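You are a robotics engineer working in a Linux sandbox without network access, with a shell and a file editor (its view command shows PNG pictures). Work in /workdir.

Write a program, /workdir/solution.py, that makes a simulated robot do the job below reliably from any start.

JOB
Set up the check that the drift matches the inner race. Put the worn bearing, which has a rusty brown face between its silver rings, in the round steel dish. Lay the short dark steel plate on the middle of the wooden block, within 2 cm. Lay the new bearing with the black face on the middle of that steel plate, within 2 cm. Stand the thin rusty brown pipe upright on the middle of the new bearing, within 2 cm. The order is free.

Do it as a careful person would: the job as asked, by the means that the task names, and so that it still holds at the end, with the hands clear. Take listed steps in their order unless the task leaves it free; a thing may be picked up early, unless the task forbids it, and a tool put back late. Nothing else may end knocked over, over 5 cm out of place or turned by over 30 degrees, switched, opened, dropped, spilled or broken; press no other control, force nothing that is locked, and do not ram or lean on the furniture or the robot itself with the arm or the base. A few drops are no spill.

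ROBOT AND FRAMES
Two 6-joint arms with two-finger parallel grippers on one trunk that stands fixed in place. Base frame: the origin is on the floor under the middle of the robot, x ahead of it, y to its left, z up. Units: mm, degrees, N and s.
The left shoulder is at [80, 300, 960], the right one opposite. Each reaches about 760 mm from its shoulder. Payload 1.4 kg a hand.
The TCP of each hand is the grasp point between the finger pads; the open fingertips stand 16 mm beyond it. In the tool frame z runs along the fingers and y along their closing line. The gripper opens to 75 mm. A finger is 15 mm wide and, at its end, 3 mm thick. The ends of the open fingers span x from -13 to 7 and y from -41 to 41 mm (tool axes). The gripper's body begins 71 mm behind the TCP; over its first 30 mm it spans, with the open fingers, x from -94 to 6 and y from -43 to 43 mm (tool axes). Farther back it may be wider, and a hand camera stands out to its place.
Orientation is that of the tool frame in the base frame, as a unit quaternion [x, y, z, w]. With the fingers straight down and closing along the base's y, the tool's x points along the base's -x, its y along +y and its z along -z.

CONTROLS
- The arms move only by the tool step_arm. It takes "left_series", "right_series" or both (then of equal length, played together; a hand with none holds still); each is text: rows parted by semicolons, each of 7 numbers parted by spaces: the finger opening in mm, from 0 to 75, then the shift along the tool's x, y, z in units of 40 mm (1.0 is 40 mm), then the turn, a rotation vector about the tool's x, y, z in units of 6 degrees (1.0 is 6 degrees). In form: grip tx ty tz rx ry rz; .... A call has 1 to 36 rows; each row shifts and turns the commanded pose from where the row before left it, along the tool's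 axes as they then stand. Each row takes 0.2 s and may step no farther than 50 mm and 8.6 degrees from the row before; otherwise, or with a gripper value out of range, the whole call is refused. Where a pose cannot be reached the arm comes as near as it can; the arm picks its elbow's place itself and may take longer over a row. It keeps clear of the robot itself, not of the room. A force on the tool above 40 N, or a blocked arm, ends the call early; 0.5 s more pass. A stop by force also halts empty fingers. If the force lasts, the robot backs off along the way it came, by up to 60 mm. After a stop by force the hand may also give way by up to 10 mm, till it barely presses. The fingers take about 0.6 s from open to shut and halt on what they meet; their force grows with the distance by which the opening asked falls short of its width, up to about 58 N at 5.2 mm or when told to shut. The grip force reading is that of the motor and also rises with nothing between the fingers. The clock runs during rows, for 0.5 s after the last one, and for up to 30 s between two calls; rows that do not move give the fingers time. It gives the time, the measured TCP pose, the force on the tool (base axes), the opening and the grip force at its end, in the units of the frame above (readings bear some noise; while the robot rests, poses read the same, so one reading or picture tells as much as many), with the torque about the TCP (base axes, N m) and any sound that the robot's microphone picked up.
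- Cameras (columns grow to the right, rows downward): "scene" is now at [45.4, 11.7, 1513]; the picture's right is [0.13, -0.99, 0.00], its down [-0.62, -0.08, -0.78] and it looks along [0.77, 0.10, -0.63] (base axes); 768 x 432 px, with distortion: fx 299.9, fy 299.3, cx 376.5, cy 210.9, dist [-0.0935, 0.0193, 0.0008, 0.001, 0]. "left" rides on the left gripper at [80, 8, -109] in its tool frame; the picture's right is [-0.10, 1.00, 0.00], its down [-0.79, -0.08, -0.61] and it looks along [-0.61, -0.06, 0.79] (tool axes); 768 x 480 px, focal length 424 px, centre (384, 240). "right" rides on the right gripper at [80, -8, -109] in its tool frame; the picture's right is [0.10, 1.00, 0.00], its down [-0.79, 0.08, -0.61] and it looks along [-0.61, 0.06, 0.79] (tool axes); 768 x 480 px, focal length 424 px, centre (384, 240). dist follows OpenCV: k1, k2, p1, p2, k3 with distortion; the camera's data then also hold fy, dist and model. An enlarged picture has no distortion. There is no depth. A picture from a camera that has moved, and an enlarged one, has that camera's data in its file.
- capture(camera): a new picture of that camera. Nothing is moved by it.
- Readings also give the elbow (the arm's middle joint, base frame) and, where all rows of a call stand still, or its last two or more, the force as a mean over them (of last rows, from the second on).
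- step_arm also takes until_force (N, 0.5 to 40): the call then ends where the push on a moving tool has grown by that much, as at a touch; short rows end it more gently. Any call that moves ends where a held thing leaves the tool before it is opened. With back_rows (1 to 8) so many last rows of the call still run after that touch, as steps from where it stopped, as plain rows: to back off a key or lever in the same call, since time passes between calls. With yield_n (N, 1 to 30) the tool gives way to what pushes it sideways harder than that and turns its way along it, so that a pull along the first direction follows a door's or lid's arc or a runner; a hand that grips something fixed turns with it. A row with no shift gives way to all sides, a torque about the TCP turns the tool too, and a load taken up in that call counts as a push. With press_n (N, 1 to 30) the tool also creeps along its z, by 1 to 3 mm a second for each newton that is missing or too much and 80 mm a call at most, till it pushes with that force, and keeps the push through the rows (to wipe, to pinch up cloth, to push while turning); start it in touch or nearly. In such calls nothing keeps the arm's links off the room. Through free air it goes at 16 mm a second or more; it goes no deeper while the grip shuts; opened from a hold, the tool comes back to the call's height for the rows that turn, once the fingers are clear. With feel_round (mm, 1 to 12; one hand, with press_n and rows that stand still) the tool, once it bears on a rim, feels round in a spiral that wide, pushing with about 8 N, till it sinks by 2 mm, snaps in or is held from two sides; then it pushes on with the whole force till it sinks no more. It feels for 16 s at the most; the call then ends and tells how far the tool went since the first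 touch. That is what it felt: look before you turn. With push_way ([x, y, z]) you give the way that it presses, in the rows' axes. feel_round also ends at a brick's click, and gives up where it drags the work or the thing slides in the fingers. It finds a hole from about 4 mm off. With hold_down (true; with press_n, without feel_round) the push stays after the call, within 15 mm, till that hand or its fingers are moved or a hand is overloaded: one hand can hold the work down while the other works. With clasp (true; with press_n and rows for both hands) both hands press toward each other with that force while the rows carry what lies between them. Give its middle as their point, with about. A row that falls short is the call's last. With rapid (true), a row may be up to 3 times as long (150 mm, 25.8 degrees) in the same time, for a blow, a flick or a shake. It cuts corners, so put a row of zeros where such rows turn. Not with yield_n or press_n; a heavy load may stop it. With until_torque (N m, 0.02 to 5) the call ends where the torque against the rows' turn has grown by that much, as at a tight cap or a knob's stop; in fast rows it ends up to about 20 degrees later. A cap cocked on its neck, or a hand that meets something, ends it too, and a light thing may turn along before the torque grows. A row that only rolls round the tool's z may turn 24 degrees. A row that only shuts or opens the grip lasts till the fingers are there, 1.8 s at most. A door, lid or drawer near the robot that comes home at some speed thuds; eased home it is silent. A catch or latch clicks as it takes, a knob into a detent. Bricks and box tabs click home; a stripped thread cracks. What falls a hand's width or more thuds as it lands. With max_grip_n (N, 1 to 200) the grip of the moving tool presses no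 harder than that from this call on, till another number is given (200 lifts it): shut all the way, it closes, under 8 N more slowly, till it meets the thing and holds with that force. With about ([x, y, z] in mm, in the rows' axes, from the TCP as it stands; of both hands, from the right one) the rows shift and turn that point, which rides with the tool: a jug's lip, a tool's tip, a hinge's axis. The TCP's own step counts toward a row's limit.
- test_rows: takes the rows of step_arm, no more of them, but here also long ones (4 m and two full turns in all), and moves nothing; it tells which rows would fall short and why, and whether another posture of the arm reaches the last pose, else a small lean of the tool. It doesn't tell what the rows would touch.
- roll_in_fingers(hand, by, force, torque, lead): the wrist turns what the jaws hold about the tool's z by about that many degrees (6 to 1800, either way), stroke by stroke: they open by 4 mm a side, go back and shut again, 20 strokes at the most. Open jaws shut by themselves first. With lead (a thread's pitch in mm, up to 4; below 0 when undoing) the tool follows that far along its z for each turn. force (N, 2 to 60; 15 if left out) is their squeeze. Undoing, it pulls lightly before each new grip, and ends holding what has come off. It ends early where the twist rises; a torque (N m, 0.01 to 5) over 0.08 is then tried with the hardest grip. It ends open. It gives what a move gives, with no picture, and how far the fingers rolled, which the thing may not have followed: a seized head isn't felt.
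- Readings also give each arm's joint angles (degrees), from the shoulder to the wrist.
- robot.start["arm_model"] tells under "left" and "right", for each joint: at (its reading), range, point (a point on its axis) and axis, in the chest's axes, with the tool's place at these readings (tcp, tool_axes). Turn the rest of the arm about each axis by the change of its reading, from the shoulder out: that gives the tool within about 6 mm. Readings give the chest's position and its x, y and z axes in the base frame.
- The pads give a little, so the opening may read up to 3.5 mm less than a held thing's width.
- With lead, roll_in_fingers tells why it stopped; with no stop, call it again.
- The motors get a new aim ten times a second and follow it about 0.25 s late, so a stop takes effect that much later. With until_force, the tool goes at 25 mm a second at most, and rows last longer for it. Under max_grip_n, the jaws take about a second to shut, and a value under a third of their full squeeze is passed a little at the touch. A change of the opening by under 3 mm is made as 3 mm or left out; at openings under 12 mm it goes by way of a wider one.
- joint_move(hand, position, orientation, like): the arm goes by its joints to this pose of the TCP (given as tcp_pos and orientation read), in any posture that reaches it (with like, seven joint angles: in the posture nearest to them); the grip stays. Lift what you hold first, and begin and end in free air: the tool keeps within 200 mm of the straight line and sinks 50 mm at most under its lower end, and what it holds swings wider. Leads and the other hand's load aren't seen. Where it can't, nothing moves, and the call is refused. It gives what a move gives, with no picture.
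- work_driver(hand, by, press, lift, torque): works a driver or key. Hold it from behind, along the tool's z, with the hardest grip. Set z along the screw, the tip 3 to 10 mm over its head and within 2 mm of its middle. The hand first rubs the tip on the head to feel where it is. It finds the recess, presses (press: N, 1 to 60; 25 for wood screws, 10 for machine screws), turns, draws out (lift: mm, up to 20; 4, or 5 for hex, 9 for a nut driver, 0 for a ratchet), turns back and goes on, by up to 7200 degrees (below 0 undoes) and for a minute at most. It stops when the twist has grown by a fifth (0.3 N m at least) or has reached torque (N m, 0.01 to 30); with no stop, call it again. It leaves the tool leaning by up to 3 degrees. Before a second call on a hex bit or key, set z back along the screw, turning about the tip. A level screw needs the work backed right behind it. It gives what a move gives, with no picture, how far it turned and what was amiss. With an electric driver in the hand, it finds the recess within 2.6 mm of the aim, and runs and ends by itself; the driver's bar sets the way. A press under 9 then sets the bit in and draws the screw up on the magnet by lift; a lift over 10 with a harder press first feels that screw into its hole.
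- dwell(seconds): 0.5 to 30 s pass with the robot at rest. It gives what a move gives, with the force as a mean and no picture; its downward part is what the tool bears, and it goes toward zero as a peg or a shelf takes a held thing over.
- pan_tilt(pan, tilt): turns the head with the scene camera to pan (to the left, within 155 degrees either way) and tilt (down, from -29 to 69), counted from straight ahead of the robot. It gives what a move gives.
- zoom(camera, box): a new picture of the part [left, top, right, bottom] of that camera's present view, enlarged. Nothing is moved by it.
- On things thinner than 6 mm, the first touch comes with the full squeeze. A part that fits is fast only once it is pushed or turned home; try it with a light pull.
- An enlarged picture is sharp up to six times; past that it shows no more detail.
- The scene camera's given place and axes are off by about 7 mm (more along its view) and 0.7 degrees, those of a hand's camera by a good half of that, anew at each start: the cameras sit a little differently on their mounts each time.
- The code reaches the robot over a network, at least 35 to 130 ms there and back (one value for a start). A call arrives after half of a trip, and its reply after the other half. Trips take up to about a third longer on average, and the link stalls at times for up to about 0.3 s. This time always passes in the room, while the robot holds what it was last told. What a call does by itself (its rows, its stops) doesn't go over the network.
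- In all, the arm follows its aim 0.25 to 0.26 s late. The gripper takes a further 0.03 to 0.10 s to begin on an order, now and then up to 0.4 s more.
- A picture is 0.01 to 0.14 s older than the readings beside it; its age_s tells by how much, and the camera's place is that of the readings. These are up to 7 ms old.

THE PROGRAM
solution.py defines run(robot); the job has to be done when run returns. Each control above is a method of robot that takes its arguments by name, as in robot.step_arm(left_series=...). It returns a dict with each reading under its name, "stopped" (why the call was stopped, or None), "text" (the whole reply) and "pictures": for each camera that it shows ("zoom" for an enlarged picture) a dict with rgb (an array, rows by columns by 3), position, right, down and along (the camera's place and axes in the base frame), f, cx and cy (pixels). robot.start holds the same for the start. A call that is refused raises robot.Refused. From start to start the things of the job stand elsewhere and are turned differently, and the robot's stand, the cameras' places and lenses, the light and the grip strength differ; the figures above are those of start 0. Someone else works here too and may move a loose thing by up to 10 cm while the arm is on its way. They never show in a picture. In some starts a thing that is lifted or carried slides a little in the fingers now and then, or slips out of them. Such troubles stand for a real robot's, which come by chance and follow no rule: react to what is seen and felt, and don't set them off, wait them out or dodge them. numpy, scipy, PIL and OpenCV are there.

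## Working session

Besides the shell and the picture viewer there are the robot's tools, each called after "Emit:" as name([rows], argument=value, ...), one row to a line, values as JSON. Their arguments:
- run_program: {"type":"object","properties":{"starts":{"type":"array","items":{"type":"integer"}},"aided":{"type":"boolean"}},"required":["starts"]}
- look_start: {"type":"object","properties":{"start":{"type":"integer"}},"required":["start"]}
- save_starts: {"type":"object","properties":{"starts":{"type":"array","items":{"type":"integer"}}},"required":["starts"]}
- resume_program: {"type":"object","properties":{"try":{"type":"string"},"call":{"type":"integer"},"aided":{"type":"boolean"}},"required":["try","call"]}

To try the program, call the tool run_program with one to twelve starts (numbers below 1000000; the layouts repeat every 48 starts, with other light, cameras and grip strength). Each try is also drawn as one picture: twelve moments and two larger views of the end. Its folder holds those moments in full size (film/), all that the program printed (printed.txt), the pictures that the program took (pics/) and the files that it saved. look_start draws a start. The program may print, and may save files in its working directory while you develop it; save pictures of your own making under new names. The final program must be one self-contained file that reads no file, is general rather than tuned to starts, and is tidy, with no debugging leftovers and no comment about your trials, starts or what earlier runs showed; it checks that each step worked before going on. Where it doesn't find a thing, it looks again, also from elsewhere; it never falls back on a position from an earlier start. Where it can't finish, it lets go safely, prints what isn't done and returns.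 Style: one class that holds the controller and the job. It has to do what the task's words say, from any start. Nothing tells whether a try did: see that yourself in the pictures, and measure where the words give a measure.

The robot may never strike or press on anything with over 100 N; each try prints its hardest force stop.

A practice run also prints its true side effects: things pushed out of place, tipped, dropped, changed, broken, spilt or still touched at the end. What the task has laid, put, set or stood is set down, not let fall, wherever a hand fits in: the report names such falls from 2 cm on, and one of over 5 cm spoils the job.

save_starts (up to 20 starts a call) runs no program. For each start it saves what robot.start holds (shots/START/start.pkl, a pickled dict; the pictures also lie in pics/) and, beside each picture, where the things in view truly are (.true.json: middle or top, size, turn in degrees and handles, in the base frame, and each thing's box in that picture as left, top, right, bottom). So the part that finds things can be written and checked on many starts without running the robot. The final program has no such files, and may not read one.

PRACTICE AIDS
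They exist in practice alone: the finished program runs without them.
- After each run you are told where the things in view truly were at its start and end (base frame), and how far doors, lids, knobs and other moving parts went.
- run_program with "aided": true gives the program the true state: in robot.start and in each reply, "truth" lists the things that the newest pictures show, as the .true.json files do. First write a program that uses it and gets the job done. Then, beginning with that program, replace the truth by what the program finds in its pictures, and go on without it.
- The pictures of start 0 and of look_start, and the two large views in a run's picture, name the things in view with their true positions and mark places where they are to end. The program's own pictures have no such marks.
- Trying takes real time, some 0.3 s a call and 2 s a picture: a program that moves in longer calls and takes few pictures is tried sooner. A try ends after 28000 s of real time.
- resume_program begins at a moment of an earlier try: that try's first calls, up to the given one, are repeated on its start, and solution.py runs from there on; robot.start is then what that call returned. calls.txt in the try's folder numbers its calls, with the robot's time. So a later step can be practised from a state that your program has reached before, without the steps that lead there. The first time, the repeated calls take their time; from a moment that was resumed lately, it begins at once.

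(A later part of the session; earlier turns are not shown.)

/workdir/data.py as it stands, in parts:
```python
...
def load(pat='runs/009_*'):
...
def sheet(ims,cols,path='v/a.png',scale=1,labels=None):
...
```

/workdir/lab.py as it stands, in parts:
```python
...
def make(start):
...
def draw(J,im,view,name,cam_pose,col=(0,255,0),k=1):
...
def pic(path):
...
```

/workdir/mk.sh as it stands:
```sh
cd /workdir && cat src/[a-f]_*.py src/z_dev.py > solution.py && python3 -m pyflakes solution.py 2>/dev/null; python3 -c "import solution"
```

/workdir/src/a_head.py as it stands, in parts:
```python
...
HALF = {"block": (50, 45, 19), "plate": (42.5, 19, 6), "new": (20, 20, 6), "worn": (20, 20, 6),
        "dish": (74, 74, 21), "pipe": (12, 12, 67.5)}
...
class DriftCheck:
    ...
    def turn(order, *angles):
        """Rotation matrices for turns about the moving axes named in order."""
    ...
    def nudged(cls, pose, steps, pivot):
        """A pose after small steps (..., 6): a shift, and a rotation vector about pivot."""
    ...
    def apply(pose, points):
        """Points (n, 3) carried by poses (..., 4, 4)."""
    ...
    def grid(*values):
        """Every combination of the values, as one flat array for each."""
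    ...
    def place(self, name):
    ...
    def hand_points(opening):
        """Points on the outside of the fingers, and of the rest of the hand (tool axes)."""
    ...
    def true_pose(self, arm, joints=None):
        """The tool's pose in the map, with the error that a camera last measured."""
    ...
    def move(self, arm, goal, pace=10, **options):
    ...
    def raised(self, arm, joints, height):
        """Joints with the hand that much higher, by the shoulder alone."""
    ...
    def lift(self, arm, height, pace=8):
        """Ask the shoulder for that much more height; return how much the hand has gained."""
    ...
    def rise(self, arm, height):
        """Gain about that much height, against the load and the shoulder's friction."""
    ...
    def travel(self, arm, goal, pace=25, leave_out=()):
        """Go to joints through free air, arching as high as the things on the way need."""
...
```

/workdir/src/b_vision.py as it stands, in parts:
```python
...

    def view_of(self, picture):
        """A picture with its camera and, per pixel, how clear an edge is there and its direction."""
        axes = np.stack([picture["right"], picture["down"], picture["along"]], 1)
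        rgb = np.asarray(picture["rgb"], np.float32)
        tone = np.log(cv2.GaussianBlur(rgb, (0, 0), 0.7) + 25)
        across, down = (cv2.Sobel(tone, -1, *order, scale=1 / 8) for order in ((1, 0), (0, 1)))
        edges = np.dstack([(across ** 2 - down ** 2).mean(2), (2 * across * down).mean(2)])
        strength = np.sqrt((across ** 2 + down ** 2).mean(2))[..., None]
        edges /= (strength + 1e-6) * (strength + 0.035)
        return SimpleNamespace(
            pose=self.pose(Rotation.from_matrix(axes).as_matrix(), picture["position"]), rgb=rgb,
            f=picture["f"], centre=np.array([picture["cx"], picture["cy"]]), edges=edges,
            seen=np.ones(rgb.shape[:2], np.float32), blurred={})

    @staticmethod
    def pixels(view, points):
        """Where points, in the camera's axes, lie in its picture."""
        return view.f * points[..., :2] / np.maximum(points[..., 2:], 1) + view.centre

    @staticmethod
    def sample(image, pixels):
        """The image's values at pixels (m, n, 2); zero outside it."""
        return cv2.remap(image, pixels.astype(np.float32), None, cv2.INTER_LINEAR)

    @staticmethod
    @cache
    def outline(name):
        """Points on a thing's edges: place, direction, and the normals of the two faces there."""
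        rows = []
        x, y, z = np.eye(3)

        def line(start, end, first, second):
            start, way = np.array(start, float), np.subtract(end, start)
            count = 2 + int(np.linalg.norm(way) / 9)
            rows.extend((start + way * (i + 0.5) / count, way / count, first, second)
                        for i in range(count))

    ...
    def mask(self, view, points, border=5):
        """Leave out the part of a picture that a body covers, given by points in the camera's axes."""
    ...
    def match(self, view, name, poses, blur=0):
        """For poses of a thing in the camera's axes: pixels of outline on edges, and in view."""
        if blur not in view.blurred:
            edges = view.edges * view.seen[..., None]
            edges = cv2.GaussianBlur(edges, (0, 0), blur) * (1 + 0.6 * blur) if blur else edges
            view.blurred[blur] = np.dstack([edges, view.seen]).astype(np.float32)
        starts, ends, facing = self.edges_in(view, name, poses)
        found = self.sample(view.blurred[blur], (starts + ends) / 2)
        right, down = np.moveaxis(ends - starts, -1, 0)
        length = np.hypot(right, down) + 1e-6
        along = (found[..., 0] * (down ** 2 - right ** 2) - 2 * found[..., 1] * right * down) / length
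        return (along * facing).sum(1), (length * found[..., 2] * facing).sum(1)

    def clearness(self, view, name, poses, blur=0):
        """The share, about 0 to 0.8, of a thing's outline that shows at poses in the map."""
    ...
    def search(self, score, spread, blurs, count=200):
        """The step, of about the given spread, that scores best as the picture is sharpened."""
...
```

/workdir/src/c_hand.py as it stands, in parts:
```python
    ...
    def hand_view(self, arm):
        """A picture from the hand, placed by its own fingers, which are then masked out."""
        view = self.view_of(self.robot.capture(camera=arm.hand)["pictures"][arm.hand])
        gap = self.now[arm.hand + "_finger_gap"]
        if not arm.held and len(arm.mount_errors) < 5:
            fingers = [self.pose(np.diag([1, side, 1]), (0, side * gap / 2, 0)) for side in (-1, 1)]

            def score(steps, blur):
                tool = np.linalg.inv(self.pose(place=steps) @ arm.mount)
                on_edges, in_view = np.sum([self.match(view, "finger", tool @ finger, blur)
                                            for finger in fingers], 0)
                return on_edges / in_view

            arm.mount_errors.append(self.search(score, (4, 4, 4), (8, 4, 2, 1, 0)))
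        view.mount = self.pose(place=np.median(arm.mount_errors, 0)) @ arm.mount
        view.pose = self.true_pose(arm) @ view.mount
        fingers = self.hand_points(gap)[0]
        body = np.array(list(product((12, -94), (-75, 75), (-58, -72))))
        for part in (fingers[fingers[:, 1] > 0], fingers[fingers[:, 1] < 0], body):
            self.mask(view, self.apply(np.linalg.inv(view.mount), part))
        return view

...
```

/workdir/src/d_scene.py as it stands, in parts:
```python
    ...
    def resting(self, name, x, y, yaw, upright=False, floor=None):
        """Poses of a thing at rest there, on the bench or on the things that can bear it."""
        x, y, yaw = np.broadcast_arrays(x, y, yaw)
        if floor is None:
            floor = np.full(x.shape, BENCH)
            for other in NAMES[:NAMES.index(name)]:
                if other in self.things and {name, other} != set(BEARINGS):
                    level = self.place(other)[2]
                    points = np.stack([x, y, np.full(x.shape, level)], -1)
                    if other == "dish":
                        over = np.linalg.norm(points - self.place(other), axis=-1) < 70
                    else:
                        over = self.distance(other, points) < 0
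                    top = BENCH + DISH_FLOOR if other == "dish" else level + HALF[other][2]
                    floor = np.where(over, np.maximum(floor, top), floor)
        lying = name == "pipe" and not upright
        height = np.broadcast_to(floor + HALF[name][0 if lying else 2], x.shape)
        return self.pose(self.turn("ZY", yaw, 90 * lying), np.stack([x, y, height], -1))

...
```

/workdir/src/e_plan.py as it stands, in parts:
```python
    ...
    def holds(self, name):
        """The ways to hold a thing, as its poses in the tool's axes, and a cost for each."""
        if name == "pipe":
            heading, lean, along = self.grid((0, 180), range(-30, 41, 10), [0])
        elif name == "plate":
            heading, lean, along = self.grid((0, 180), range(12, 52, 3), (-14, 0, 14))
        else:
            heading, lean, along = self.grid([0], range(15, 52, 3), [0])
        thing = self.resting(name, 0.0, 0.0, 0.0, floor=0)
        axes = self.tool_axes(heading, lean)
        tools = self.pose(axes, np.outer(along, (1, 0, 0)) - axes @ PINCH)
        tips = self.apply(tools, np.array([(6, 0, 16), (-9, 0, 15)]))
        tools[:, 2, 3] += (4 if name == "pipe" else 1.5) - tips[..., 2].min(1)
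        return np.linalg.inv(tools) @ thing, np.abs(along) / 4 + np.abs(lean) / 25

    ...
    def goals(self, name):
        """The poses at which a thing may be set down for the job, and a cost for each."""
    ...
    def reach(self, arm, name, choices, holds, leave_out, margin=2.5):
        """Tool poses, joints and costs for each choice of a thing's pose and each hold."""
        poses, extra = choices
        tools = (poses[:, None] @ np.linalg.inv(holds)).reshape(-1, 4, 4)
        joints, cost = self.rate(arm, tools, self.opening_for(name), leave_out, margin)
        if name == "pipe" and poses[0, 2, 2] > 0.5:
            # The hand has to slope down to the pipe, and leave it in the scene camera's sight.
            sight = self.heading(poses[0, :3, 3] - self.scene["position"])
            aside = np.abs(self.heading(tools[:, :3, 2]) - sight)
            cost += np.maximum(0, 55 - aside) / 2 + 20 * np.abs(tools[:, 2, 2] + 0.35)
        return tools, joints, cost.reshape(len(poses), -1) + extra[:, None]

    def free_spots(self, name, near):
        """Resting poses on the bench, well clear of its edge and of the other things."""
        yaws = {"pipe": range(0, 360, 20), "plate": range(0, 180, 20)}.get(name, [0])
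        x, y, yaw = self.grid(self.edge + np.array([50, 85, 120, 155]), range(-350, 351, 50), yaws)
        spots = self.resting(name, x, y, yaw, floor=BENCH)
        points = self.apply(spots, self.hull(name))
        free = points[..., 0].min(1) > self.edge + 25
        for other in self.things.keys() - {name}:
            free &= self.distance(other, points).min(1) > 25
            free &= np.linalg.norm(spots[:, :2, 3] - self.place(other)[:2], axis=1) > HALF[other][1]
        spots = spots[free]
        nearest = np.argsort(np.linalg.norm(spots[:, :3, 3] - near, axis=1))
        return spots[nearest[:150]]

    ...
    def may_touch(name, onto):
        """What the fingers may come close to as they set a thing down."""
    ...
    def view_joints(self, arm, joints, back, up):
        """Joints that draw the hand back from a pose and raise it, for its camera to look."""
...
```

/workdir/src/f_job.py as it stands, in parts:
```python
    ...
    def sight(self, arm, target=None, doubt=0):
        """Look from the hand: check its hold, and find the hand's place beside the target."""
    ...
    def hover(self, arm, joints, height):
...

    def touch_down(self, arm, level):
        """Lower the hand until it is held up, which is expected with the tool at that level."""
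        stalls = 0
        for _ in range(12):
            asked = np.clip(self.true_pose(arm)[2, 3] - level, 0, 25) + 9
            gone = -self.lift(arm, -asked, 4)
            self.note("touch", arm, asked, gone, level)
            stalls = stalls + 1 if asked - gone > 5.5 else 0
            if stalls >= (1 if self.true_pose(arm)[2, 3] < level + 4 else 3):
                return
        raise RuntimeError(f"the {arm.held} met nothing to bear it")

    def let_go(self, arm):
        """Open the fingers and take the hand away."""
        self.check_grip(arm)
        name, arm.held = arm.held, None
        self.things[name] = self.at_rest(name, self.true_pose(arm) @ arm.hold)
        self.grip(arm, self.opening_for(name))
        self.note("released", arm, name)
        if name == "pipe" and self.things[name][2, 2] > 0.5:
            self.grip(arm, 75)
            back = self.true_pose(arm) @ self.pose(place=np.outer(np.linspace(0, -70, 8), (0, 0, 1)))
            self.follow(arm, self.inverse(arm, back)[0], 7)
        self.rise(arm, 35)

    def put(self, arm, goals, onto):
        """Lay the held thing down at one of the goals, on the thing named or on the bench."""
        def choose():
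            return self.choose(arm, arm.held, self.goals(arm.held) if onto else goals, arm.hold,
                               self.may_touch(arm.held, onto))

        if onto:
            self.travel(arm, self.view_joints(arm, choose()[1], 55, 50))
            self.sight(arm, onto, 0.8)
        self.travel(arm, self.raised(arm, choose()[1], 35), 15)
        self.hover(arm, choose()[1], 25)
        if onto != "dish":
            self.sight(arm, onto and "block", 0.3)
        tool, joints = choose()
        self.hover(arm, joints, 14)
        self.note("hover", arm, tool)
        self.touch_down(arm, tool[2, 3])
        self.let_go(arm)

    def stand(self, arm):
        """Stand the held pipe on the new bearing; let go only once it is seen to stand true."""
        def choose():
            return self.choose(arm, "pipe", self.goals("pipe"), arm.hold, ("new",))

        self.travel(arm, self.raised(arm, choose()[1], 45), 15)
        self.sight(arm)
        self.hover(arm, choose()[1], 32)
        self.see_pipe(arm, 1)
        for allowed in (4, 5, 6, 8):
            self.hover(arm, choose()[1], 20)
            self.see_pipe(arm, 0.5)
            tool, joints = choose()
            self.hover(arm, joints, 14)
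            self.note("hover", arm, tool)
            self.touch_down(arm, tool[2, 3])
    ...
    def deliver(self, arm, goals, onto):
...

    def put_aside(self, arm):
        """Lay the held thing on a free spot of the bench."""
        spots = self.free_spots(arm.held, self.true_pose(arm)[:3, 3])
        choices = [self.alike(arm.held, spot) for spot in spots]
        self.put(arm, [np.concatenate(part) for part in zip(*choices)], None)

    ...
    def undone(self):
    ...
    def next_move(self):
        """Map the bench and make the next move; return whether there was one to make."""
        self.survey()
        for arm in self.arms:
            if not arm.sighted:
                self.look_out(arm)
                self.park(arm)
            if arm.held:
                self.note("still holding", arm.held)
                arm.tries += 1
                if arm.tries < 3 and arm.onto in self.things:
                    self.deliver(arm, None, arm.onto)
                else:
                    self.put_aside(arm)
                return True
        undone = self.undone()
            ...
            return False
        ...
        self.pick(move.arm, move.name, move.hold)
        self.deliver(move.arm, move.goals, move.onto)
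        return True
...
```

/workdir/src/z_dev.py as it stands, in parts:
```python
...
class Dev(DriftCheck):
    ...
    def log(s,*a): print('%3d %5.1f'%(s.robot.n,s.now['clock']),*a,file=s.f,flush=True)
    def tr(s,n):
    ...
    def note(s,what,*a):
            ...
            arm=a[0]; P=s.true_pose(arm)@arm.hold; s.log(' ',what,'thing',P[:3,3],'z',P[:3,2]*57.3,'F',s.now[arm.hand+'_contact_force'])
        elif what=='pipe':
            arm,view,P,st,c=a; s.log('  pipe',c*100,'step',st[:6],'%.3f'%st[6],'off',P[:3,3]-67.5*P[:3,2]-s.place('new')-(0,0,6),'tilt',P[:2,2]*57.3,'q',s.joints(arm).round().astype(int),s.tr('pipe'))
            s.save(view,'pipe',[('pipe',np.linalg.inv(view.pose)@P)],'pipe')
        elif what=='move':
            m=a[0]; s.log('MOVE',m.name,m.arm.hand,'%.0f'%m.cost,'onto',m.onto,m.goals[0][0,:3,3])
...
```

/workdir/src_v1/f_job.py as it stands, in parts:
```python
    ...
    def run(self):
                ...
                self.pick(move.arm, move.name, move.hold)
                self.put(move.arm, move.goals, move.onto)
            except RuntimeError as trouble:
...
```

View /workdir/v/a.png

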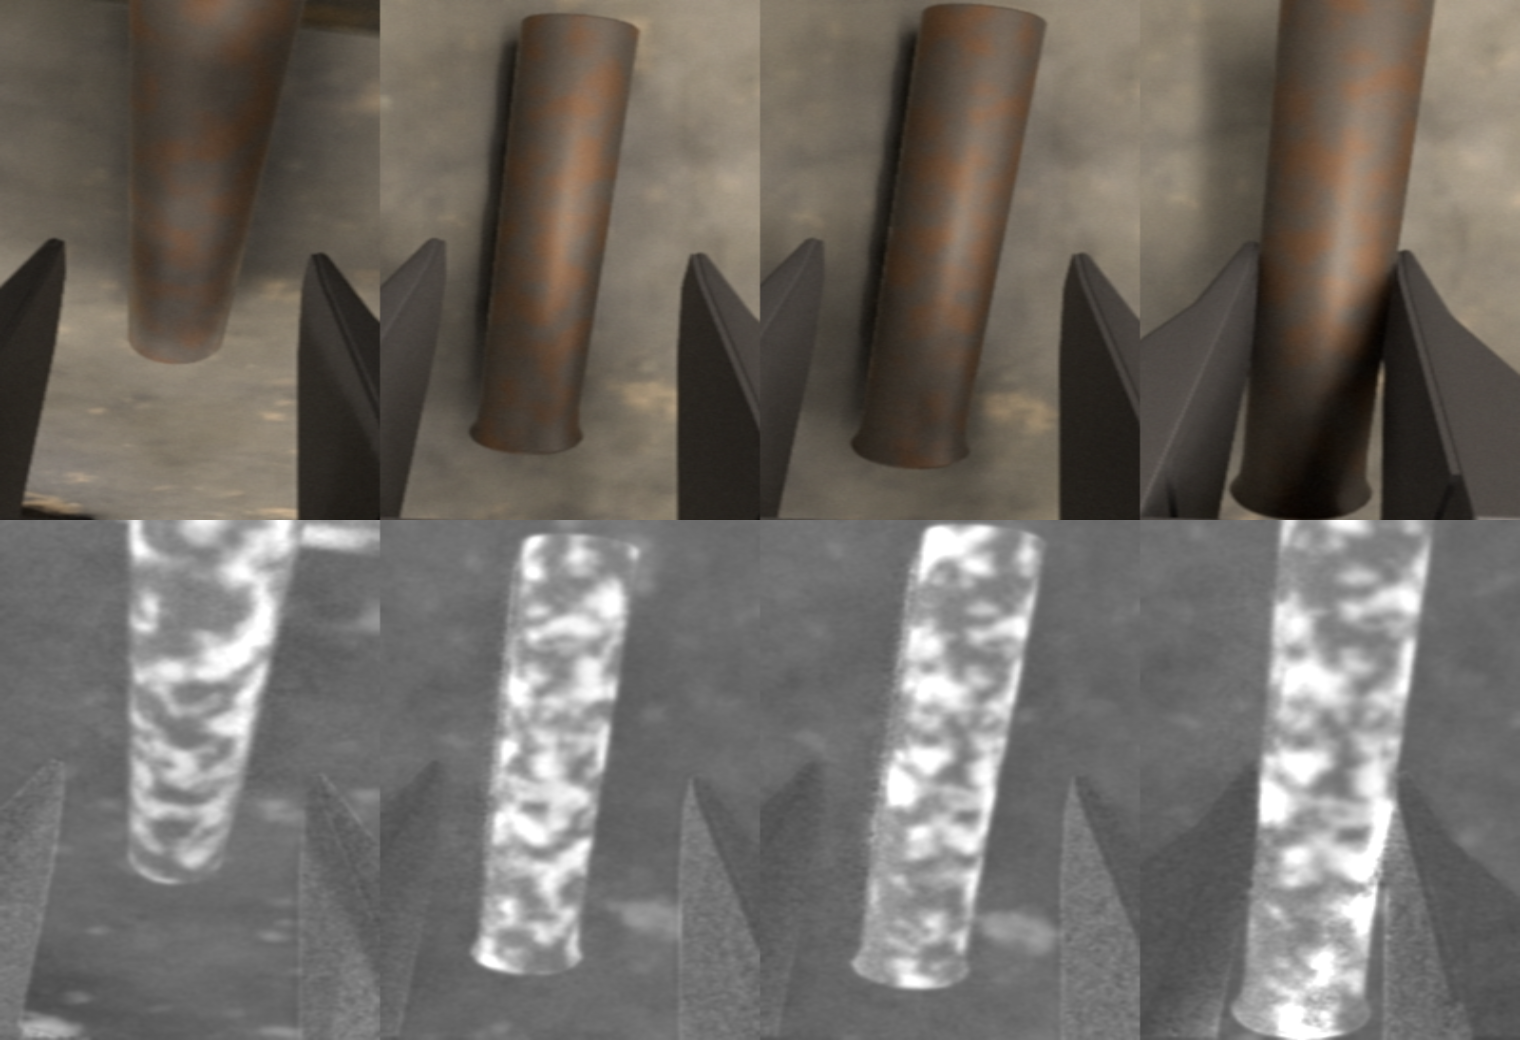

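```bash
cd /workdir && cat > ed.py <<'EOF'
def sub(path,old,new,n=1):
    path='/workdir/src/'+path if '/' not in path else path
    s=open(path).read(); assert s.count(old)>=1,(path,old); open(path,'w').write(s.replace(old,new,n))
def cut(path,a,b,new=''):
    path='/workdir/src/'+path
    s=open(path).read(); i=s.index(a); j=s.index(b,i) if b else len(s); open(path,'w').write(s[:i]+new+s[j:])
EOF
python3 - <<'EOF'
from ed import *
cut('b_vision.py','    def view_of(','    @staticmethod\n    def pixels','''    @staticmethod
    def edge_map(tone):
        """Per pixel, how clear an edge is there, times the cosine and sine of twice its angle."""
        across, down = (cv2.Sobel(tone, -1, *order, scale=1 / 8).reshape(*tone.shape[:2], -1)
                        for order in ((1, 0), (0, 1)))
        edges = np.dstack([(across ** 2 - down ** 2).mean(2), (2 * across * down).mean(2)])
        strength = np.sqrt((across ** 2 + down ** 2).mean(2))[..., None]
        return edges / ((strength + 1e-6) * (strength + 0.035))

    def view_of(self, picture):
        """A picture with its camera and its edges; the edges of rust aren't fooled by shadows."""
        axes = np.stack([picture["right"], picture["down"], picture["along"]], 1)
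        rgb = np.asarray(picture["rgb"], np.float32)
        edges = self.edge_map(np.log(cv2.GaussianBlur(rgb, (0, 0), 0.7) + 25))
        redness = np.log(cv2.GaussianBlur(rgb, (0, 0), 1) + 8) @ np.float32([2, -1, -1])
        return SimpleNamespace(
            pose=self.pose(Rotation.from_matrix(axes).as_matrix(), picture["position"]), rgb=rgb,
            f=picture["f"], centre=np.array([picture["cx"], picture["cy"]]), edges=edges,
            rust=0.5 * edges + 0.7 * self.edge_map(redness), blurred={},
            seen=np.ones(rgb.shape[:2], np.float32))

''')
sub('b_vision.py','''        if blur not in view.blurred:
            edges = view.edges * view.seen[..., None]
''','''        kind = (name == "pipe", blur)
        if kind not in view.blurred:
            edges = (view.rust if name == "pipe" else view.edges) * view.seen[..., None]
''')
sub('b_vision.py','view.blurred[blur] =','view.blurred[kind] =')
sub('b_vision.py','view.blurred[blur],','view.blurred[kind],')
sub('c_hand.py','product((12, -94), (-75, 75), (-58, -72))','product((8, -94), (-75, 75), (-64, -72))')
EOF
cat > t1.py <<'EOF'
from lab import *
import re
def case(J,run,call,f,pipe,gap=44):
    pc=pic('runs/%s/pics/%s'%(run,f)); v=J.view_of(pc); arm=J.arms[1]
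    v.mount=arm.mount
    fing=J.hand_points(gap)[0]; body=np.array(list(product((8, -94), (-75, 75), (-64, -72))))
    for part in (fing[fing[:,1]>0],fing[fing[:,1]<0],body): J.mask(v,J.apply(np.linalg.inv(v.mount),part))
    sc=lambda st,b: J.clearness(v,'pipe',J.nudged(pipe,st,pipe[:3,3]),b)
    out=[]
    for k in range(4):
        S=np.array([J.search(sc,(10,10,8,2,2,3),(8,5,3,2,1,0,0),250) for _ in range(3)]); c=sc(S,0); out.append(np.r_[S[np.argmax(c)],c.max()*100])
    print(run,f); print(np.array(out))
    im=pc['rgb'].copy(); draw(J,im,v,'pipe',np.linalg.inv(v.pose)@J.nudged(pipe,out[0][:6],pipe[:3,3])); return im[:420,250:500]
J=make(pickle.load(open('shots/2/start.pkl','rb')))
ims=[]
for f,P in (('125_right',(524,-226,185)),('129_right',(524,-226,185)),('159_right',(553,-255,-100)),('162_right',(553,-255,-100)),('177_right',(553,-255,-100)),('181_right',(553,-255,-100))):
    ims.append(case(J,'016_start2',0,f,J.resting('pipe',*map(float,P))))
sheet(ims,6)
EOF
python3 t1.py
```

```text
016_start2 125_right
[[ 0.6 -3.4 -3.3  0.   1.2  3.3 55.2]
 [ 0.5 -3.5 -3.2 -0.4  1.2  3.2 55.2]
 [ 0.6 -3.5 -3.4 -0.2  1.2  3.2 55.2]
 [ 0.6 -3.5 -3.3 -0.1  1.2  3.2 55.2]]
016_start2 129_right
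[[ 3.4 -5.1 -3.7 -0.4  1.5  3.3 56.6]
 [ 3.4 -5.1 -3.6 -0.2  1.7  3.3 56.6]
 [ 3.4 -5.1 -3.7 -0.5  1.5  3.3 56.6]
 [ 3.5 -5.1 -3.8 -0.3  1.5  3.3 56.6]]
016_start2 159_right
[[-6.4  5.7 -1.7 -0.8 -0.   4.9 63.8]
 [-6.4  5.7 -1.8 -0.7  0.3  4.9 63.8]
 [-6.3  5.7 -1.9 -1.   0.4  4.9 63.8]
 [-6.4  5.7 -1.8 -0.8 -0.   4.9 63.8]]
016_start2 162_right
[[-8.1  3.1 -1.9 -1.1  0.2  4.5 64.5]
 [-8.1  3.1 -1.9 -1.2  0.2  4.5 64.5]
 [-8.1  3.1 -1.9 -1.2  0.2  4.5 64.5]
 [-8.1  3.1 -1.9 -1.1  0.3  4.5 64.5]]
016_start2 177_right
[[ 0.2  6.1 -1.7 -1.9  0.2  5.4 67.7]
 [ 0.2  6.1 -1.7 -1.9  0.2  5.4 67.7]
 [ 0.2  6.1 -1.7 -1.8  0.2  5.4 67.7]
 [ 0.2  6.1 -1.7 -1.8  0.4  5.4 67.7]]
016_start2 181_right
[[-1.2  2.5 -2.  -2.   0.3  5.  67.7]
 [-1.4  4.6  1.2 -1.9  0.3  5.1 66.1]
 [-1.2  2.5 -1.9 -2.1  0.3  5.  67.7]
 [-1.2  2.5 -1.9 -2.   0.4  5.  67.7]]
```

View /workdir/v/a.png

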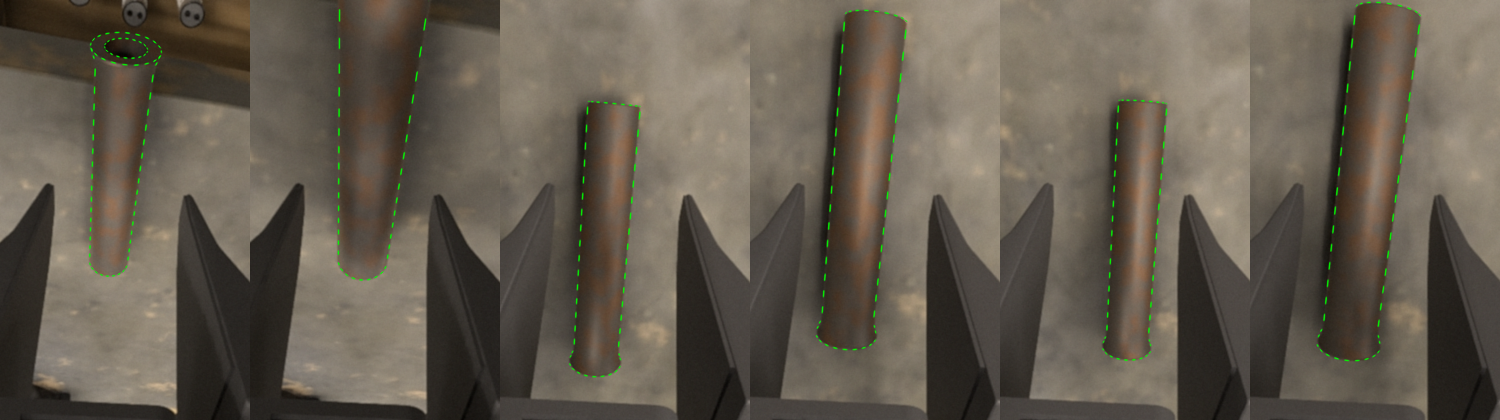

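```bash
cd /workdir && python3 - <<'EOF'
from ed import *
sub('d_scene.py','''        height = np.broadcast_to(floor + HALF[name][0 if lying else 2], x.shape)
        return self.pose(self.turn("ZY", yaw, 90 * lying), np.stack([x, y, height], -1))''','''        tilt, height = (89, HALF[name][0] + 1) if lying else (0, HALF[name][2])
        height = np.broadcast_to(floor + height, x.shape)
        return self.pose(self.turn("ZY", yaw, tilt), np.stack([x, y, height], -1))''')
sub('e_plan.py',"self.grid((0, 180), range(-30, 41, 10), [0])","self.grid((0, 180), range(-40, 41, 10), (0, -32))")
sub('e_plan.py',"np.abs(along) / 4 + np.abs(lean) / 25","np.abs(along) / HALF[name][0] * (1 if name == \"pipe\" else 10) + np.abs(lean) / 25")
cut('e_plan.py',"        if name == \"pipe\" and poses[0, 2, 2] > 0.5:","    def free_spots",'''        cost = cost.reshape(len(poses), -1) + extra[:, None]
        if name == "pipe" and poses[0, 2, 2] > 0.5:
            # The hand's camera has to look down on the pipe's foot, with room to spare below it.
            foot = self.apply(np.linalg.inv(arm.mount) @ holds, -np.diag(HALF[name])[2:])[:, 0]
            in_sight = (-0.48 < foot[:, 1] / foot[:, 2]) & (foot[:, 1] < 0)
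            cost += np.where(in_sight, 20 * np.abs(holds[:, 2, 2] + 0.55), np.inf)
        return tools, joints, cost

''')
cut('f_job.py',"    def touch_down(","    def let_go",'''    def touch_down(self, arm, level):
        """Lower the tool to a level, or until the hand is held up."""
        lag = 0
        while lag < 18 and (gap := self.true_pose(arm)[2, 3] - level) > 1.5:
            asked = min(gap, 20) + 3
            gone = -self.lift(arm, -asked, 4)
            lag += asked - gone
            self.note("touch", arm, asked, gone, level)

''')
cut('f_job.py',"    def put(self","    def put_aside",'''    def put(self, arm, goals, onto):
        """Set the held thing down at one of the goals, on the thing named or on the bench."""
        def choose():
            return self.choose(arm, arm.held, self.goals(arm.held) if onto else goals, arm.hold,
                               self.may_touch(arm.held, onto))

        standing = onto == "new"
        anchor = "block" if onto in ("plate", "new") else onto
        if onto:
            self.travel(arm, self.view_joints(arm, choose()[1], *((90, 20) if standing else (55, 50))))
            self.sight(arm, anchor, 1 if standing else 0.8)
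        self.travel(arm, self.raised(arm, choose()[1], 35), 15)
        for allowed in (4, 5, 6, 8):
            self.hover(arm, choose()[1], 22)
            if onto != "dish":
                self.sight(arm, onto if standing else anchor, 0.3)
            tool, joints = choose()
            self.hover(arm, joints, 14)
            self.note("hover", arm, tool)
            self.touch_down(arm, tool[2, 3] - (0 if anchor == "block" else 4))
            if not standing or self.stands_true(arm, allowed):
                return self.let_go(arm)
            self.rise(arm, 25)
        raise RuntimeError("the pipe wouldn't stand true")

    def stands_true(self, arm, allowed):
        """Whether the held pipe is seen to stand upright on the middle of the new bearing."""
        self.sight(arm, "new", 0.25)
        pipe = self.true_pose(arm) @ arm.hold
        foot = pipe[:3, 3] - HALF["pipe"][2] * pipe[:3, 2] - self.place("new") - (0, 0, HALF["new"][2])
        self.note("stands", arm, foot, pipe)
        return np.linalg.norm(foot) < allowed and np.linalg.norm(pipe[:2, 2]) < allowed / 90

''')
sub('f_job.py',"self.deliver(arm, None, arm.onto)","self.put(arm, None, arm.onto)")
sub('f_job.py',"self.deliver(move.arm","self.put(move.arm")
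sub('f_job.py',"if arm.tries < 3 and arm.onto in self.things:","if arm.tries < 3 and arm.onto in self.things and arm.onto not in self.undone():")
cut('z_dev.py',"        elif what=='pipe':","        elif what=='move'",'''        elif what=='stands':
            arm,foot,P=a; s.log('  stands foot',foot,'tilt',P[:2,2]*57.3,'q',s.joints(arm).round().astype(int),s.tr('pipe'),s.tr('new'))
''')
EOF
sh mk.sh; export OMP_NUM_THREADS=1; (python3 feas.py pipe 0 2 4 6 8 15 18 &  python3 feas.py pipe 21 27 30 39 41 43 46; wait)
```

```text
21 pi:r22 L20 r62 e55 VIA(50,-250,-100) | pi:r8 L30 r28 e48 slope-31 hd30 q[25 54 48 19 85 -3] 2s
0 pi:r20 L10 r58 e58 VIA(50,-250,-100) | pi:r7 L30 r28 e75 slope-31 hd20 q[21 33 84  4 91  1] 2s
27 pi:r22 L20 r46 e55 VIA(50,-250,-100) | pi:r8 L30 r28 e48 slope-31 hd20 q[17 42 69 10 87 -2] 2s
30 pi:r14 L40 r40 e126 slope-41 hd-40 q[  43   65   30   78  139 -100] 0s
2 pi:r21 L10 r66 e58 VIA(50,-250,-100) | pi:r7 L30 r28 e75 slope-31 hd30 q[24 29 89  2 85 -3] 2s
39 pi:r22 L20 r47 e58 VIA(50,-300,-100) | pi:r8 L31 r28 e55 slope-31 hd10 q[14 39 74  8 93  2] 2s
41 pi:r22 L20 r39 e58 VIA(50,-300,-100) | pi:r8 L31 r28 e55 slope-31 hd10 q[12 38 76  7 92  1] 1s
4 pi:r21 L10 r66 e58 VIA(50,-250,-100) | pi:r7 L30 r28 e75 slope-31 hd30 q[24 29 89  2 85 -3] 2s
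6 pi:r26 L20 r62 e49 VIA(50,-200,-100) | pi:r12 L20 r37 e44 slope-21 hd30 q[32 59 46  6 92  1] 2s
43 pi:r22 L10 r66 e51 VIA(50,-200,-80) | pi:r8 L31 r28 e65 slope-31 hd30 q[35 53 49 19 94  3] 2s
46 pi:r22 L20 r39 e55 VIA(50,-250,-100) | pi:r8 L30 r28 e48 slope-31 hd20 q[15 41 71 10 86 -2] 2s
8 pi:r21 L10 r66 e60 VIA(50,-350,100) | pi:r7 L30 r28 e75 slope-31 hd20 q[21 33 84  4 91  1] 2s
15 pi:r22 L20 r62 e58 VIA(50,-250,-100) | pi:r7 L30 r28 e48 slope-31 hd20 q[19 37 78  6 89 -1] 1s
18 pi:r19 Lnan r55 e82 VIA(50,-250,-80) | pi:r7 L30 r28 e94 slope-31 hd30 q[ 24  14 111  -4  85  -3] 4s/workdir/feas.py:7: RuntimeWarning: invalid value encountered in arccos
  ln=np.degrees(np.arccos(-t[i,2,2])); r=J.room(a,t[i][None],J.opening_for(n),J.under(n))[0]
```

Emit:
run_program(starts=[0,2,6,18,30,21], aided=true)

```text
start 0: the program ran to its end; ended at 322 s after 182 calls; force stops 0; side effects: none; picture: runs/017_start0/film.png
truly, at the start (base frame, mm): worn bearing middle [656.0, 27.0, 866.0], turned -128.0 degrees; dish top [609.0, 263.0, 874.0], turned 113.0 degrees; short press plate middle [514.0, 19.0, 866.0], turned -90.0 degrees; hardwood block top [620.0, -84.0, 898.0], turned -90.0 degrees; new bearing middle [595.0, 30.0, 866.0], turned -179.0 degrees; steel drift pipe middle [524.0, -226.0, 872.0], turned -85.0 degrees; steel parts dish middle [609.0, 263.0, 881.0], turned 113.0 degrees; hardwood block middle [620.0, -84.0, 879.0], turned -90.0 degrees; new bearing inner race middle [595.0, 30.0, 866.0], turned to 0.0 degrees (shut 0.0, open 360.0); worn bearing inner race middle [656.0, 27.0, 866.0], turned to 0.0 degrees (shut 0.0, open 360.0); long nut driver middle [748.0, 437.0, 871.0], turned -90.0 degrees
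truly, at the end (base frame, mm): worn bearing middle [609.0, 264.0, 880.0], turned -107.0 degrees; dish top [609.0, 263.0, 874.0], turned 113.0 degrees; short press plate middle [619.0, -84.0, 904.0], turned -150.0 degrees; hardwood block top [620.0, -84.0, 898.0], turned -90.0 degrees; new bearing middle [622.0, -82.0, 916.0], turned -170.0 degrees; steel drift pipe middle [623.0, -82.0, 990.0], turned 23.0 degrees; worn bearing inner race middle [609.0, 264.0, 880.0], turned to 0.0 degrees (shut 0.0, open 360.0); steel parts dish middle [609.0, 263.0, 881.0], turned 113.0 degrees; housing screw middle [715.0, -690.0, 864.0], turned -10.0 degrees; long nut driver middle [748.0, 437.0, 871.0], turned -90.0 degrees
truly, parts that move: new bearing inner race turns from 0 (shut) to 360 (open) degrees: 0 at the start, 0 to 0.9 on the way, 0.9 at the end; worn bearing inner race turns from 0 (shut) to 360 (open) degrees: 0 at the start, 0 to 0 on the way, 0 at the end
not done: []

start 2: the program ran to its end; ended at 307 s after 182 calls; force stops 0; side effects: none; picture: runs/017_start2/film.png
truly, at the start (base frame, mm): worn bearing middle [604.0, 85.0, 866.0], turned -65.0 degrees; dish top [571.0, 286.0, 874.0], turned 98.0 degrees; short press plate middle [507.0, -116.0, 866.0], turned -90.0 degrees; hardwood block top [589.0, -50.0, 898.0], turned -90.0 degrees; new bearing middle [530.0, 67.0, 866.0], turned 95.0 degrees; steel drift pipe middle [524.0, -226.0, 872.0], turned -85.0 degrees; steel parts dish middle [571.0, 286.0, 881.0], turned 98.0 degrees; new bearing inner race middle [530.0, 67.0, 866.0], turned to 0.0 degrees (shut 0.0, open 360.0); worn bearing inner race middle [604.0, 85.0, 866.0], turned to 0.0 degrees (shut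 0.0, open 360.0); hardwood block middle [589.0, -50.0, 879.0], turned -90.0 degrees; long nut driver middle [748.0, 437.0, 871.0], turned -90.0 degrees
truly, at the end (base frame, mm): worn bearing middle [573.0, 289.0, 880.0], turned -45.0 degrees; dish top [571.0, 286.0, 874.0], turned 98.0 degrees; short press plate middle [596.0, -44.0, 904.0], turned -157.0 degrees; hardwood block top [589.0, -50.0, 898.0], turned -90.0 degrees; new bearing middle [596.0, -45.0, 916.0], turned 85.0 degrees; steel drift pipe middle [594.0, -46.0, 990.0], turned -9.0 degrees; worn bearing inner race middle [573.0, 289.0, 880.0], turned to 0.0 degrees (shut 0.0, open 360.0); steel parts dish middle [571.0, 286.0, 881.0], turned 98.0 degrees; long nut driver middle [748.0, 437.0, 871.0], turned -90.0 degrees; housing screw middle [715.0, -690.0, 864.0], turned -10.0 degrees
truly, parts that move: new bearing inner race turns from 0 (shut) to 360 (open) degrees: 0 at the start, 0 to 0 on the way, 0 at the end; worn bearing inner race turns from 0 (shut) to 360 (open) degrees: 0 at the start, 0 to 0 on the way, 0 at the end; front puller jaw turns from -6 (shut) to 28 (open) degrees: -0.3 at the start, -0.3 to -0.3 on the way, -0.3 at the end
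not done: []

start 6: the program ran to its end; ended at 461 s after 271 calls; force stops 0; side effects: drift pipe is still touched; picture: runs/017_start6/film.png
truly, at the start (base frame, mm): worn bearing middle [699.0, 203.0, 866.0], turned 59.0 degrees; short press plate middle [544.0, -1.0, 866.0], turned -90.0 degrees; hardwood block top [670.0, 75.0, 898.0], turned -90.0 degrees; new bearing middle [622.0, 215.0, 866.0], turned 4.0 degrees; steel drift pipe middle [574.0, -176.0, 872.0], turned -85.0 degrees; new bearing inner race middle [622.0, 215.0, 866.0], turned to 0.0 degrees (shut 0.0, open 360.0); steel parts dish middle [639.0, 399.0, 881.0], turned -77.0 degrees; worn bearing inner race middle [699.0, 203.0, 866.0], turned to 0.0 degrees (shut 0.0, open 360.0); hardwood block middle [670.0, 75.0, 879.0], turned -90.0 degrees
truly, at the end (base frame, mm): worn bearing middle [641.0, 398.0, 880.0], turned 81.0 degrees; dish top [639.0, 399.0, 874.0], turned -77.0 degrees; short press plate middle [669.0, 74.0, 904.0], turned -21.0 degrees; hardwood block top [670.0, 75.0, 898.0], turned -90.0 degrees; new bearing middle [675.0, 72.0, 916.0], turned -6.0 degrees; steel drift pipe middle [597.0, 22.0, 1035.0], turned -90.0 degrees; new bearing inner race middle [675.0, 72.0, 916.0], turned to 0.0 degrees (shut 0.0, open 360.0); hardwood block middle [670.0, 75.0, 879.0], turned -90.0 degrees; worn bearing inner race middle [641.0, 398.0, 880.0], turned to 0.0 degrees (shut 0.0, open 360.0); steel parts dish middle [639.0, 399.0, 881.0], turned -77.0 degrees; long brass screw middle [953.0, -136.0, 863.0], turned -166.0 degrees; flange nut middle [951.0, -146.0, 863.0], turned -90.0 degrees; chrome cap nut middle [957.0, -158.0, 868.0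], turned -80.0 degrees; earth lug middle [962.0, -173.0, 866.0], turned -75.0 degrees; pump seal plate middle [928.0, -245.0, 894.0], turned -105.0 degrees; small spacer middle [1010.0, -18.0, 863.0], turned -76.0 degrees
truly, parts that move: new bearing inner race turns from 0 (shut) to 360 (open) degrees: 0 at the start, 0 to 0 on the way, 0 at the end; worn bearing inner race turns from 0 (shut) to 360 (open) degrees: 0 at the start, 0 to 0 on the way, 0 at the end; shaft seal box lid turns from 0 (shut) to 150 (open) degrees: -0 at the start, -0 to -0 on the way, -0 at the end; repair kit box lid turns from 0 (shut) to 150 (open) degrees: -0 at the start, -0 to -0 on the way, -0 at the end; front puller jaw turns from -6 (shut) to 28 (open) degrees: -0.3 at the start, -0.3 to -0.3 on the way, -0.3 at the end; puller screw turns from -14400 (shut) to 480 (open) degrees: -0 at the start, -0 to -0 on the way, -0 at the end
the right hand has no way to go on with the pipe
the right hand has no way to go on with the pipe
the right hand has no way to go on with the pipe
the pipe isn't where it was
the right hand has no way to go on with the pipe
the right hand has no way to go on with the pipe
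the right hand has no way to go on with the pipe
the block isn't where it was
not done: ['pipe']

start 18: the program ran to its end; ended at 454 s after 249 calls; force stops 0; side effects: none; picture: runs/017_start18/film.png
truly, at the start (base frame, mm): worn bearing middle [562.0, 54.0, 866.0], turned -110.0 degrees; dish top [497.0, 278.0, 874.0], turned -131.0 degrees; short press plate middle [442.0, -102.0, 866.0], turned -90.0 degrees; hardwood block top [520.0, -80.0, 898.0], turned -90.0 degrees; new bearing middle [459.0, 29.0, 866.0], turned 23.0 degrees; steel drift pipe middle [424.0, -226.0, 872.0], turned -85.0 degrees; steel parts dish middle [497.0, 278.0, 881.0], turned -131.0 degrees; hardwood block middle [520.0, -80.0, 879.0], turned -90.0 degrees; new bearing inner race middle [459.0, 29.0, 866.0], turned to 0.0 degrees (shut 0.0, open 360.0); worn bearing inner race middle [562.0, 54.0, 866.0], turned to 0.0 degrees (shut 0.0, open 360.0); pump seal plate middle [778.0, -295.0, 894.0], turned -105.0 degrees; long nut driver middle [648.0, 437.0, 871.0], turned -90.0 degrees; chrome cap nut middle [807.0, -208.0, 868.0], turned -80.0 degrees; earth lug middle [812.0, -223.0, 866.0], turned -75.0 degrees
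truly, at the end (base frame, mm): worn bearing middle [506.0, 270.0, 880.0], turned -90.0 degrees; dish top [497.0, 278.0, 874.0], turned -131.0 degrees; short press plate middle [522.0, -79.0, 904.0], turned -160.0 degrees; hardwood block top [521.0, -79.0, 898.0], turned -90.0 degrees; new bearing middle [523.0, -81.0, 916.0], turned 4.0 degrees; steel drift pipe middle [550.0, -315.0, 873.0], turned -11.0 degrees; pump seal plate middle [778.0, -295.0, 894.0], turned -105.0 degrees; new bearing inner race middle [523.0, -81.0, 916.0], turned to -0.0 degrees (shut 0.0, open 360.0); hardwood block middle [521.0, -79.0, 879.0], turned -90.0 degrees; chrome cap nut middle [807.0, -208.0, 868.0], turned -80.0 degrees; earth lug middle [812.0, -223.0, 866.0], turned -75.0 degrees; long brass screw middle [803.0, -186.0, 863.0], turned -166.0 degrees; steel parts dish middle [497.0, 278.0, 881.0], turned -131.0 degrees; worn bearing inner race middle [506.0, 270.0, 880.0], turned to 0.0 degrees (shut 0.0, open 360.0); front puller jaw middle [867.0, -343.0, 873.0], turned to -0.3 degrees (shut -6.0, open 28.0); upper puller jaw middle [893.0, -342.0, 936.0], turned to 21.0 degrees (shut -6.0, open 28.0)
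truly, parts that move: new bearing inner race turns from 0 (shut) to 360 (open) degrees: 0 at the start, 0 to 0 on the way, -0 at the end; worn bearing inner race turns from 0 (shut) to 360 (open) degrees: 0 at the start, 0 to 0 on the way, 0 at the end; repair kit box lid turns from 0 (shut) to 150 (open) degrees: -0 at the start, -0 to -0 on the way, -0 at the end; bearing box lid turns from 0 (shut) to 150 (open) degrees: -0 at the start, -0 to -0 on the way, -0 at the end; front puller jaw turns from -6 (shut) to 28 (open) degrees: -0.3 at the start, -0.3 to -0.3 on the way, -0.3 at the end; upper puller jaw turns from -6 (shut) to 28 (open) degrees: 21 at the start, 21 to 21 on the way, 21 at the end; puller screw turns from -14400 (shut) to 480 (open) degrees: -0 at the start, -0 to -0 on the way, -0 at the end; puller spindle slides from -60 (shut) to 2 (open) mm: 0 at the start, 0 to 0 on the way, 0 at the end
the worn isn't where it was
the right arm was stopped: stopped in row 6 (right hand): the arm was blocked (hand on something outside); the commanded pose is now the measured one
the new isn't where it was
the right hand has no way to go on with the pipe
the right hand has no way to go on with the pipe
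the right hand has no way to go on with the pipe
the right hand has no way to go on with the pipe
the right hand has no way to go on with the pipe
not done: ['pipe']

start 30: the program ran to its end; ended at 450 s after 272 calls; force stops 0; side effects: drift pipe is still touched; picture: runs/017_start30/film.png
truly, at the start (base frame, mm): worn bearing middle [586.0, 78.0, 866.0], turned 113.0 degrees; dish top [533.0, 232.0, 874.0], turned 86.0 degrees; short press plate middle [464.0, -67.0, 866.0], turned -90.0 degrees; hardwood block top [561.0, -50.0, 898.0], turned -90.0 degrees; new bearing middle [495.0, 101.0, 866.0], turned -59.0 degrees; steel drift pipe middle [424.0, -226.0, 872.0], turned -85.0 degrees; steel parts dish middle [533.0, 232.0, 881.0], turned 86.0 degrees; new bearing inner race middle [495.0, 101.0, 866.0], turned to 0.0 degrees (shut 0.0, open 360.0); worn bearing inner race middle [586.0, 78.0, 866.0], turned to 0.0 degrees (shut 0.0, open 360.0); hardwood block middle [561.0, -50.0, 879.0], turned -90.0 degrees; long nut driver middle [648.0, 437.0, 871.0], turned -90.0 degrees; pump seal plate middle [778.0, -295.0, 894.0], turned -105.0 degrees; chrome cap nut middle [807.0, -208.0, 868.0], turned -80.0 degrees; earth lug middle [812.0, -223.0, 866.0], turned -75.0 degrees
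truly, at the end (base frame, mm): worn bearing middle [533.0, 235.0, 880.0], turned 122.0 degrees; dish top [533.0, 232.0, 874.0], turned 86.0 degrees; short press plate middle [560.0, -51.0, 904.0], turned -161.0 degrees; hardwood block top [561.0, -50.0, 898.0], turned -90.0 degrees; new bearing middle [561.0, -51.0, 916.0], turned -79.0 degrees; steel drift pipe middle [514.0, -41.0, 1061.0], turned -106.0 degrees; new bearing inner race middle [561.0, -51.0, 916.0], turned to -9.7 degrees (shut 0.0, open 360.0); hardwood block middle [561.0, -50.0, 879.0], turned -90.0 degrees; worn bearing inner race middle [533.0, 235.0, 880.0], turned to -0.0 degrees (shut 0.0, open 360.0); steel parts dish middle [533.0, 232.0, 881.0], turned 86.0 degrees; long nut driver middle [648.0, 437.0, 871.0], turned -90.0 degrees; long brass screw middle [803.0, -186.0, 863.0], turned -166.0 degrees; flange nut middle [801.0, -196.0, 863.0], turned -90.0 degrees; chrome cap nut middle [807.0, -208.0, 868.0], turned -80.0 degrees; earth lug middle [812.0, -223.0, 866.0], turned -75.0 degrees; small spacer middle [860.0, -68.0, 863.0], turned -76.0 degrees
truly, parts that move: new bearing inner race turns from 0 (shut) to 360 (open) degrees: 0 at the start, -10.5 to 0 on the way, -9.7 at the end; worn bearing inner race turns from 0 (shut) to 360 (open) degrees: 0 at the start, 0 to 0 on the way, -0 at the end; repair kit box lid turns from 0 (shut) to 150 (open) degrees: -0 at the start, -0 to -0 on the way, -0 at the end; bearing box lid turns from 0 (shut) to 150 (open) degrees: -0 at the start, -0 to -0 on the way, -0 at the end; shaft seal box lid turns from 0 (shut) to 150 (open) degrees: -0 at the start, -0 to -0 on the way, -0 at the end; front puller jaw turns from -6 (shut)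 to 28 (open) degrees: -0.3 at the start, -0.3 to -0.3 on the way, -0.3 at the end; upper puller jaw turns from -6 (shut) to 28 (open) degrees: 21 at the start, 21 to 21 on the way, 21 at the end; puller screw turns from -14400 (shut) to 480 (open) degrees: -0 at the start, -0 to -0 on the way, -0 at the end
the right hand has no way to go on with the pipe
the right hand has no way to go on with the pipe
the right hand has no way to go on with the pipe
the right hand has no way to go on with the pipe
the right hand has no way to go on with the pipe
the right hand has no way to go on with the pipe
the pipe isn't where it was
the new isn't where it was
the block isn't where it was
not done: ['pipe']

start 21: the program ran to its end; ended at 142 s after 78 calls; force stops 0; side effects: none; picture: runs/017_start21/film.png
truly, at the start (base frame, mm): worn bearing middle [712.0, 115.0, 866.0], turned -85.0 degrees; dish top [651.0, 295.0, 874.0], turned -122.0 degrees; short press plate middle [585.0, 8.0, 866.0], turned -90.0 degrees; hardwood block top [670.0, -6.0, 898.0], turned -90.0 degrees; new bearing middle [603.0, 94.0, 866.0], turned -149.0 degrees; steel drift pipe middle [574.0, -226.0, 872.0], turned -85.0 degrees; steel parts dish middle [651.0, 295.0, 881.0], turned -122.0 degrees; new bearing inner race middle [603.0, 94.0, 866.0], turned to 0.0 degrees (shut 0.0, open 360.0); worn bearing inner race middle [712.0, 115.0, 866.0], turned to 0.0 degrees (shut 0.0, open 360.0); hardwood block middle [670.0, -6.0, 879.0], turned -90.0 degrees; long nut driver middle [798.0, 437.0, 871.0], turned -90.0 degrees
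truly, at the end (base frame, mm): worn bearing middle [648.0, 298.0, 880.0], turned -74.0 degrees; dish top [651.0, 295.0, 874.0], turned -122.0 degrees; short press plate middle [675.0, -6.0, 904.0], turned -20.0 degrees; hardwood block top [669.0, -6.0, 898.0], turned -90.0 degrees; new bearing middle [603.0, 94.0, 866.0], turned -149.0 degrees; steel drift pipe middle [574.0, -226.0, 872.0], turned -85.0 degrees; worn bearing inner race middle [648.0, 298.0, 880.0], turned to 0.0 degrees (shut 0.0, open 360.0); steel parts dish middle [651.0, 295.0, 881.0], turned -122.0 degrees
truly, parts that move: new bearing inner race turns from 0 (shut) to 360 (open) degrees: 0 at the start, 0 to 0 on the way, 0 at the end; worn bearing inner race turns from 0 (shut) to 360 (open) degrees: 0 at the start, 0 to 0 on the way, 0 at the end; repair kit box lid turns from 0 (shut) to 150 (open) degrees: -0 at the start, -0 to -0 on the way, -0 at the end; shaft seal box lid turns from 0 (shut) to 150 (open) degrees: -0 at the start, -0 to -0 on the way, -0 at the end
not done: ['new', 'pipe']
```

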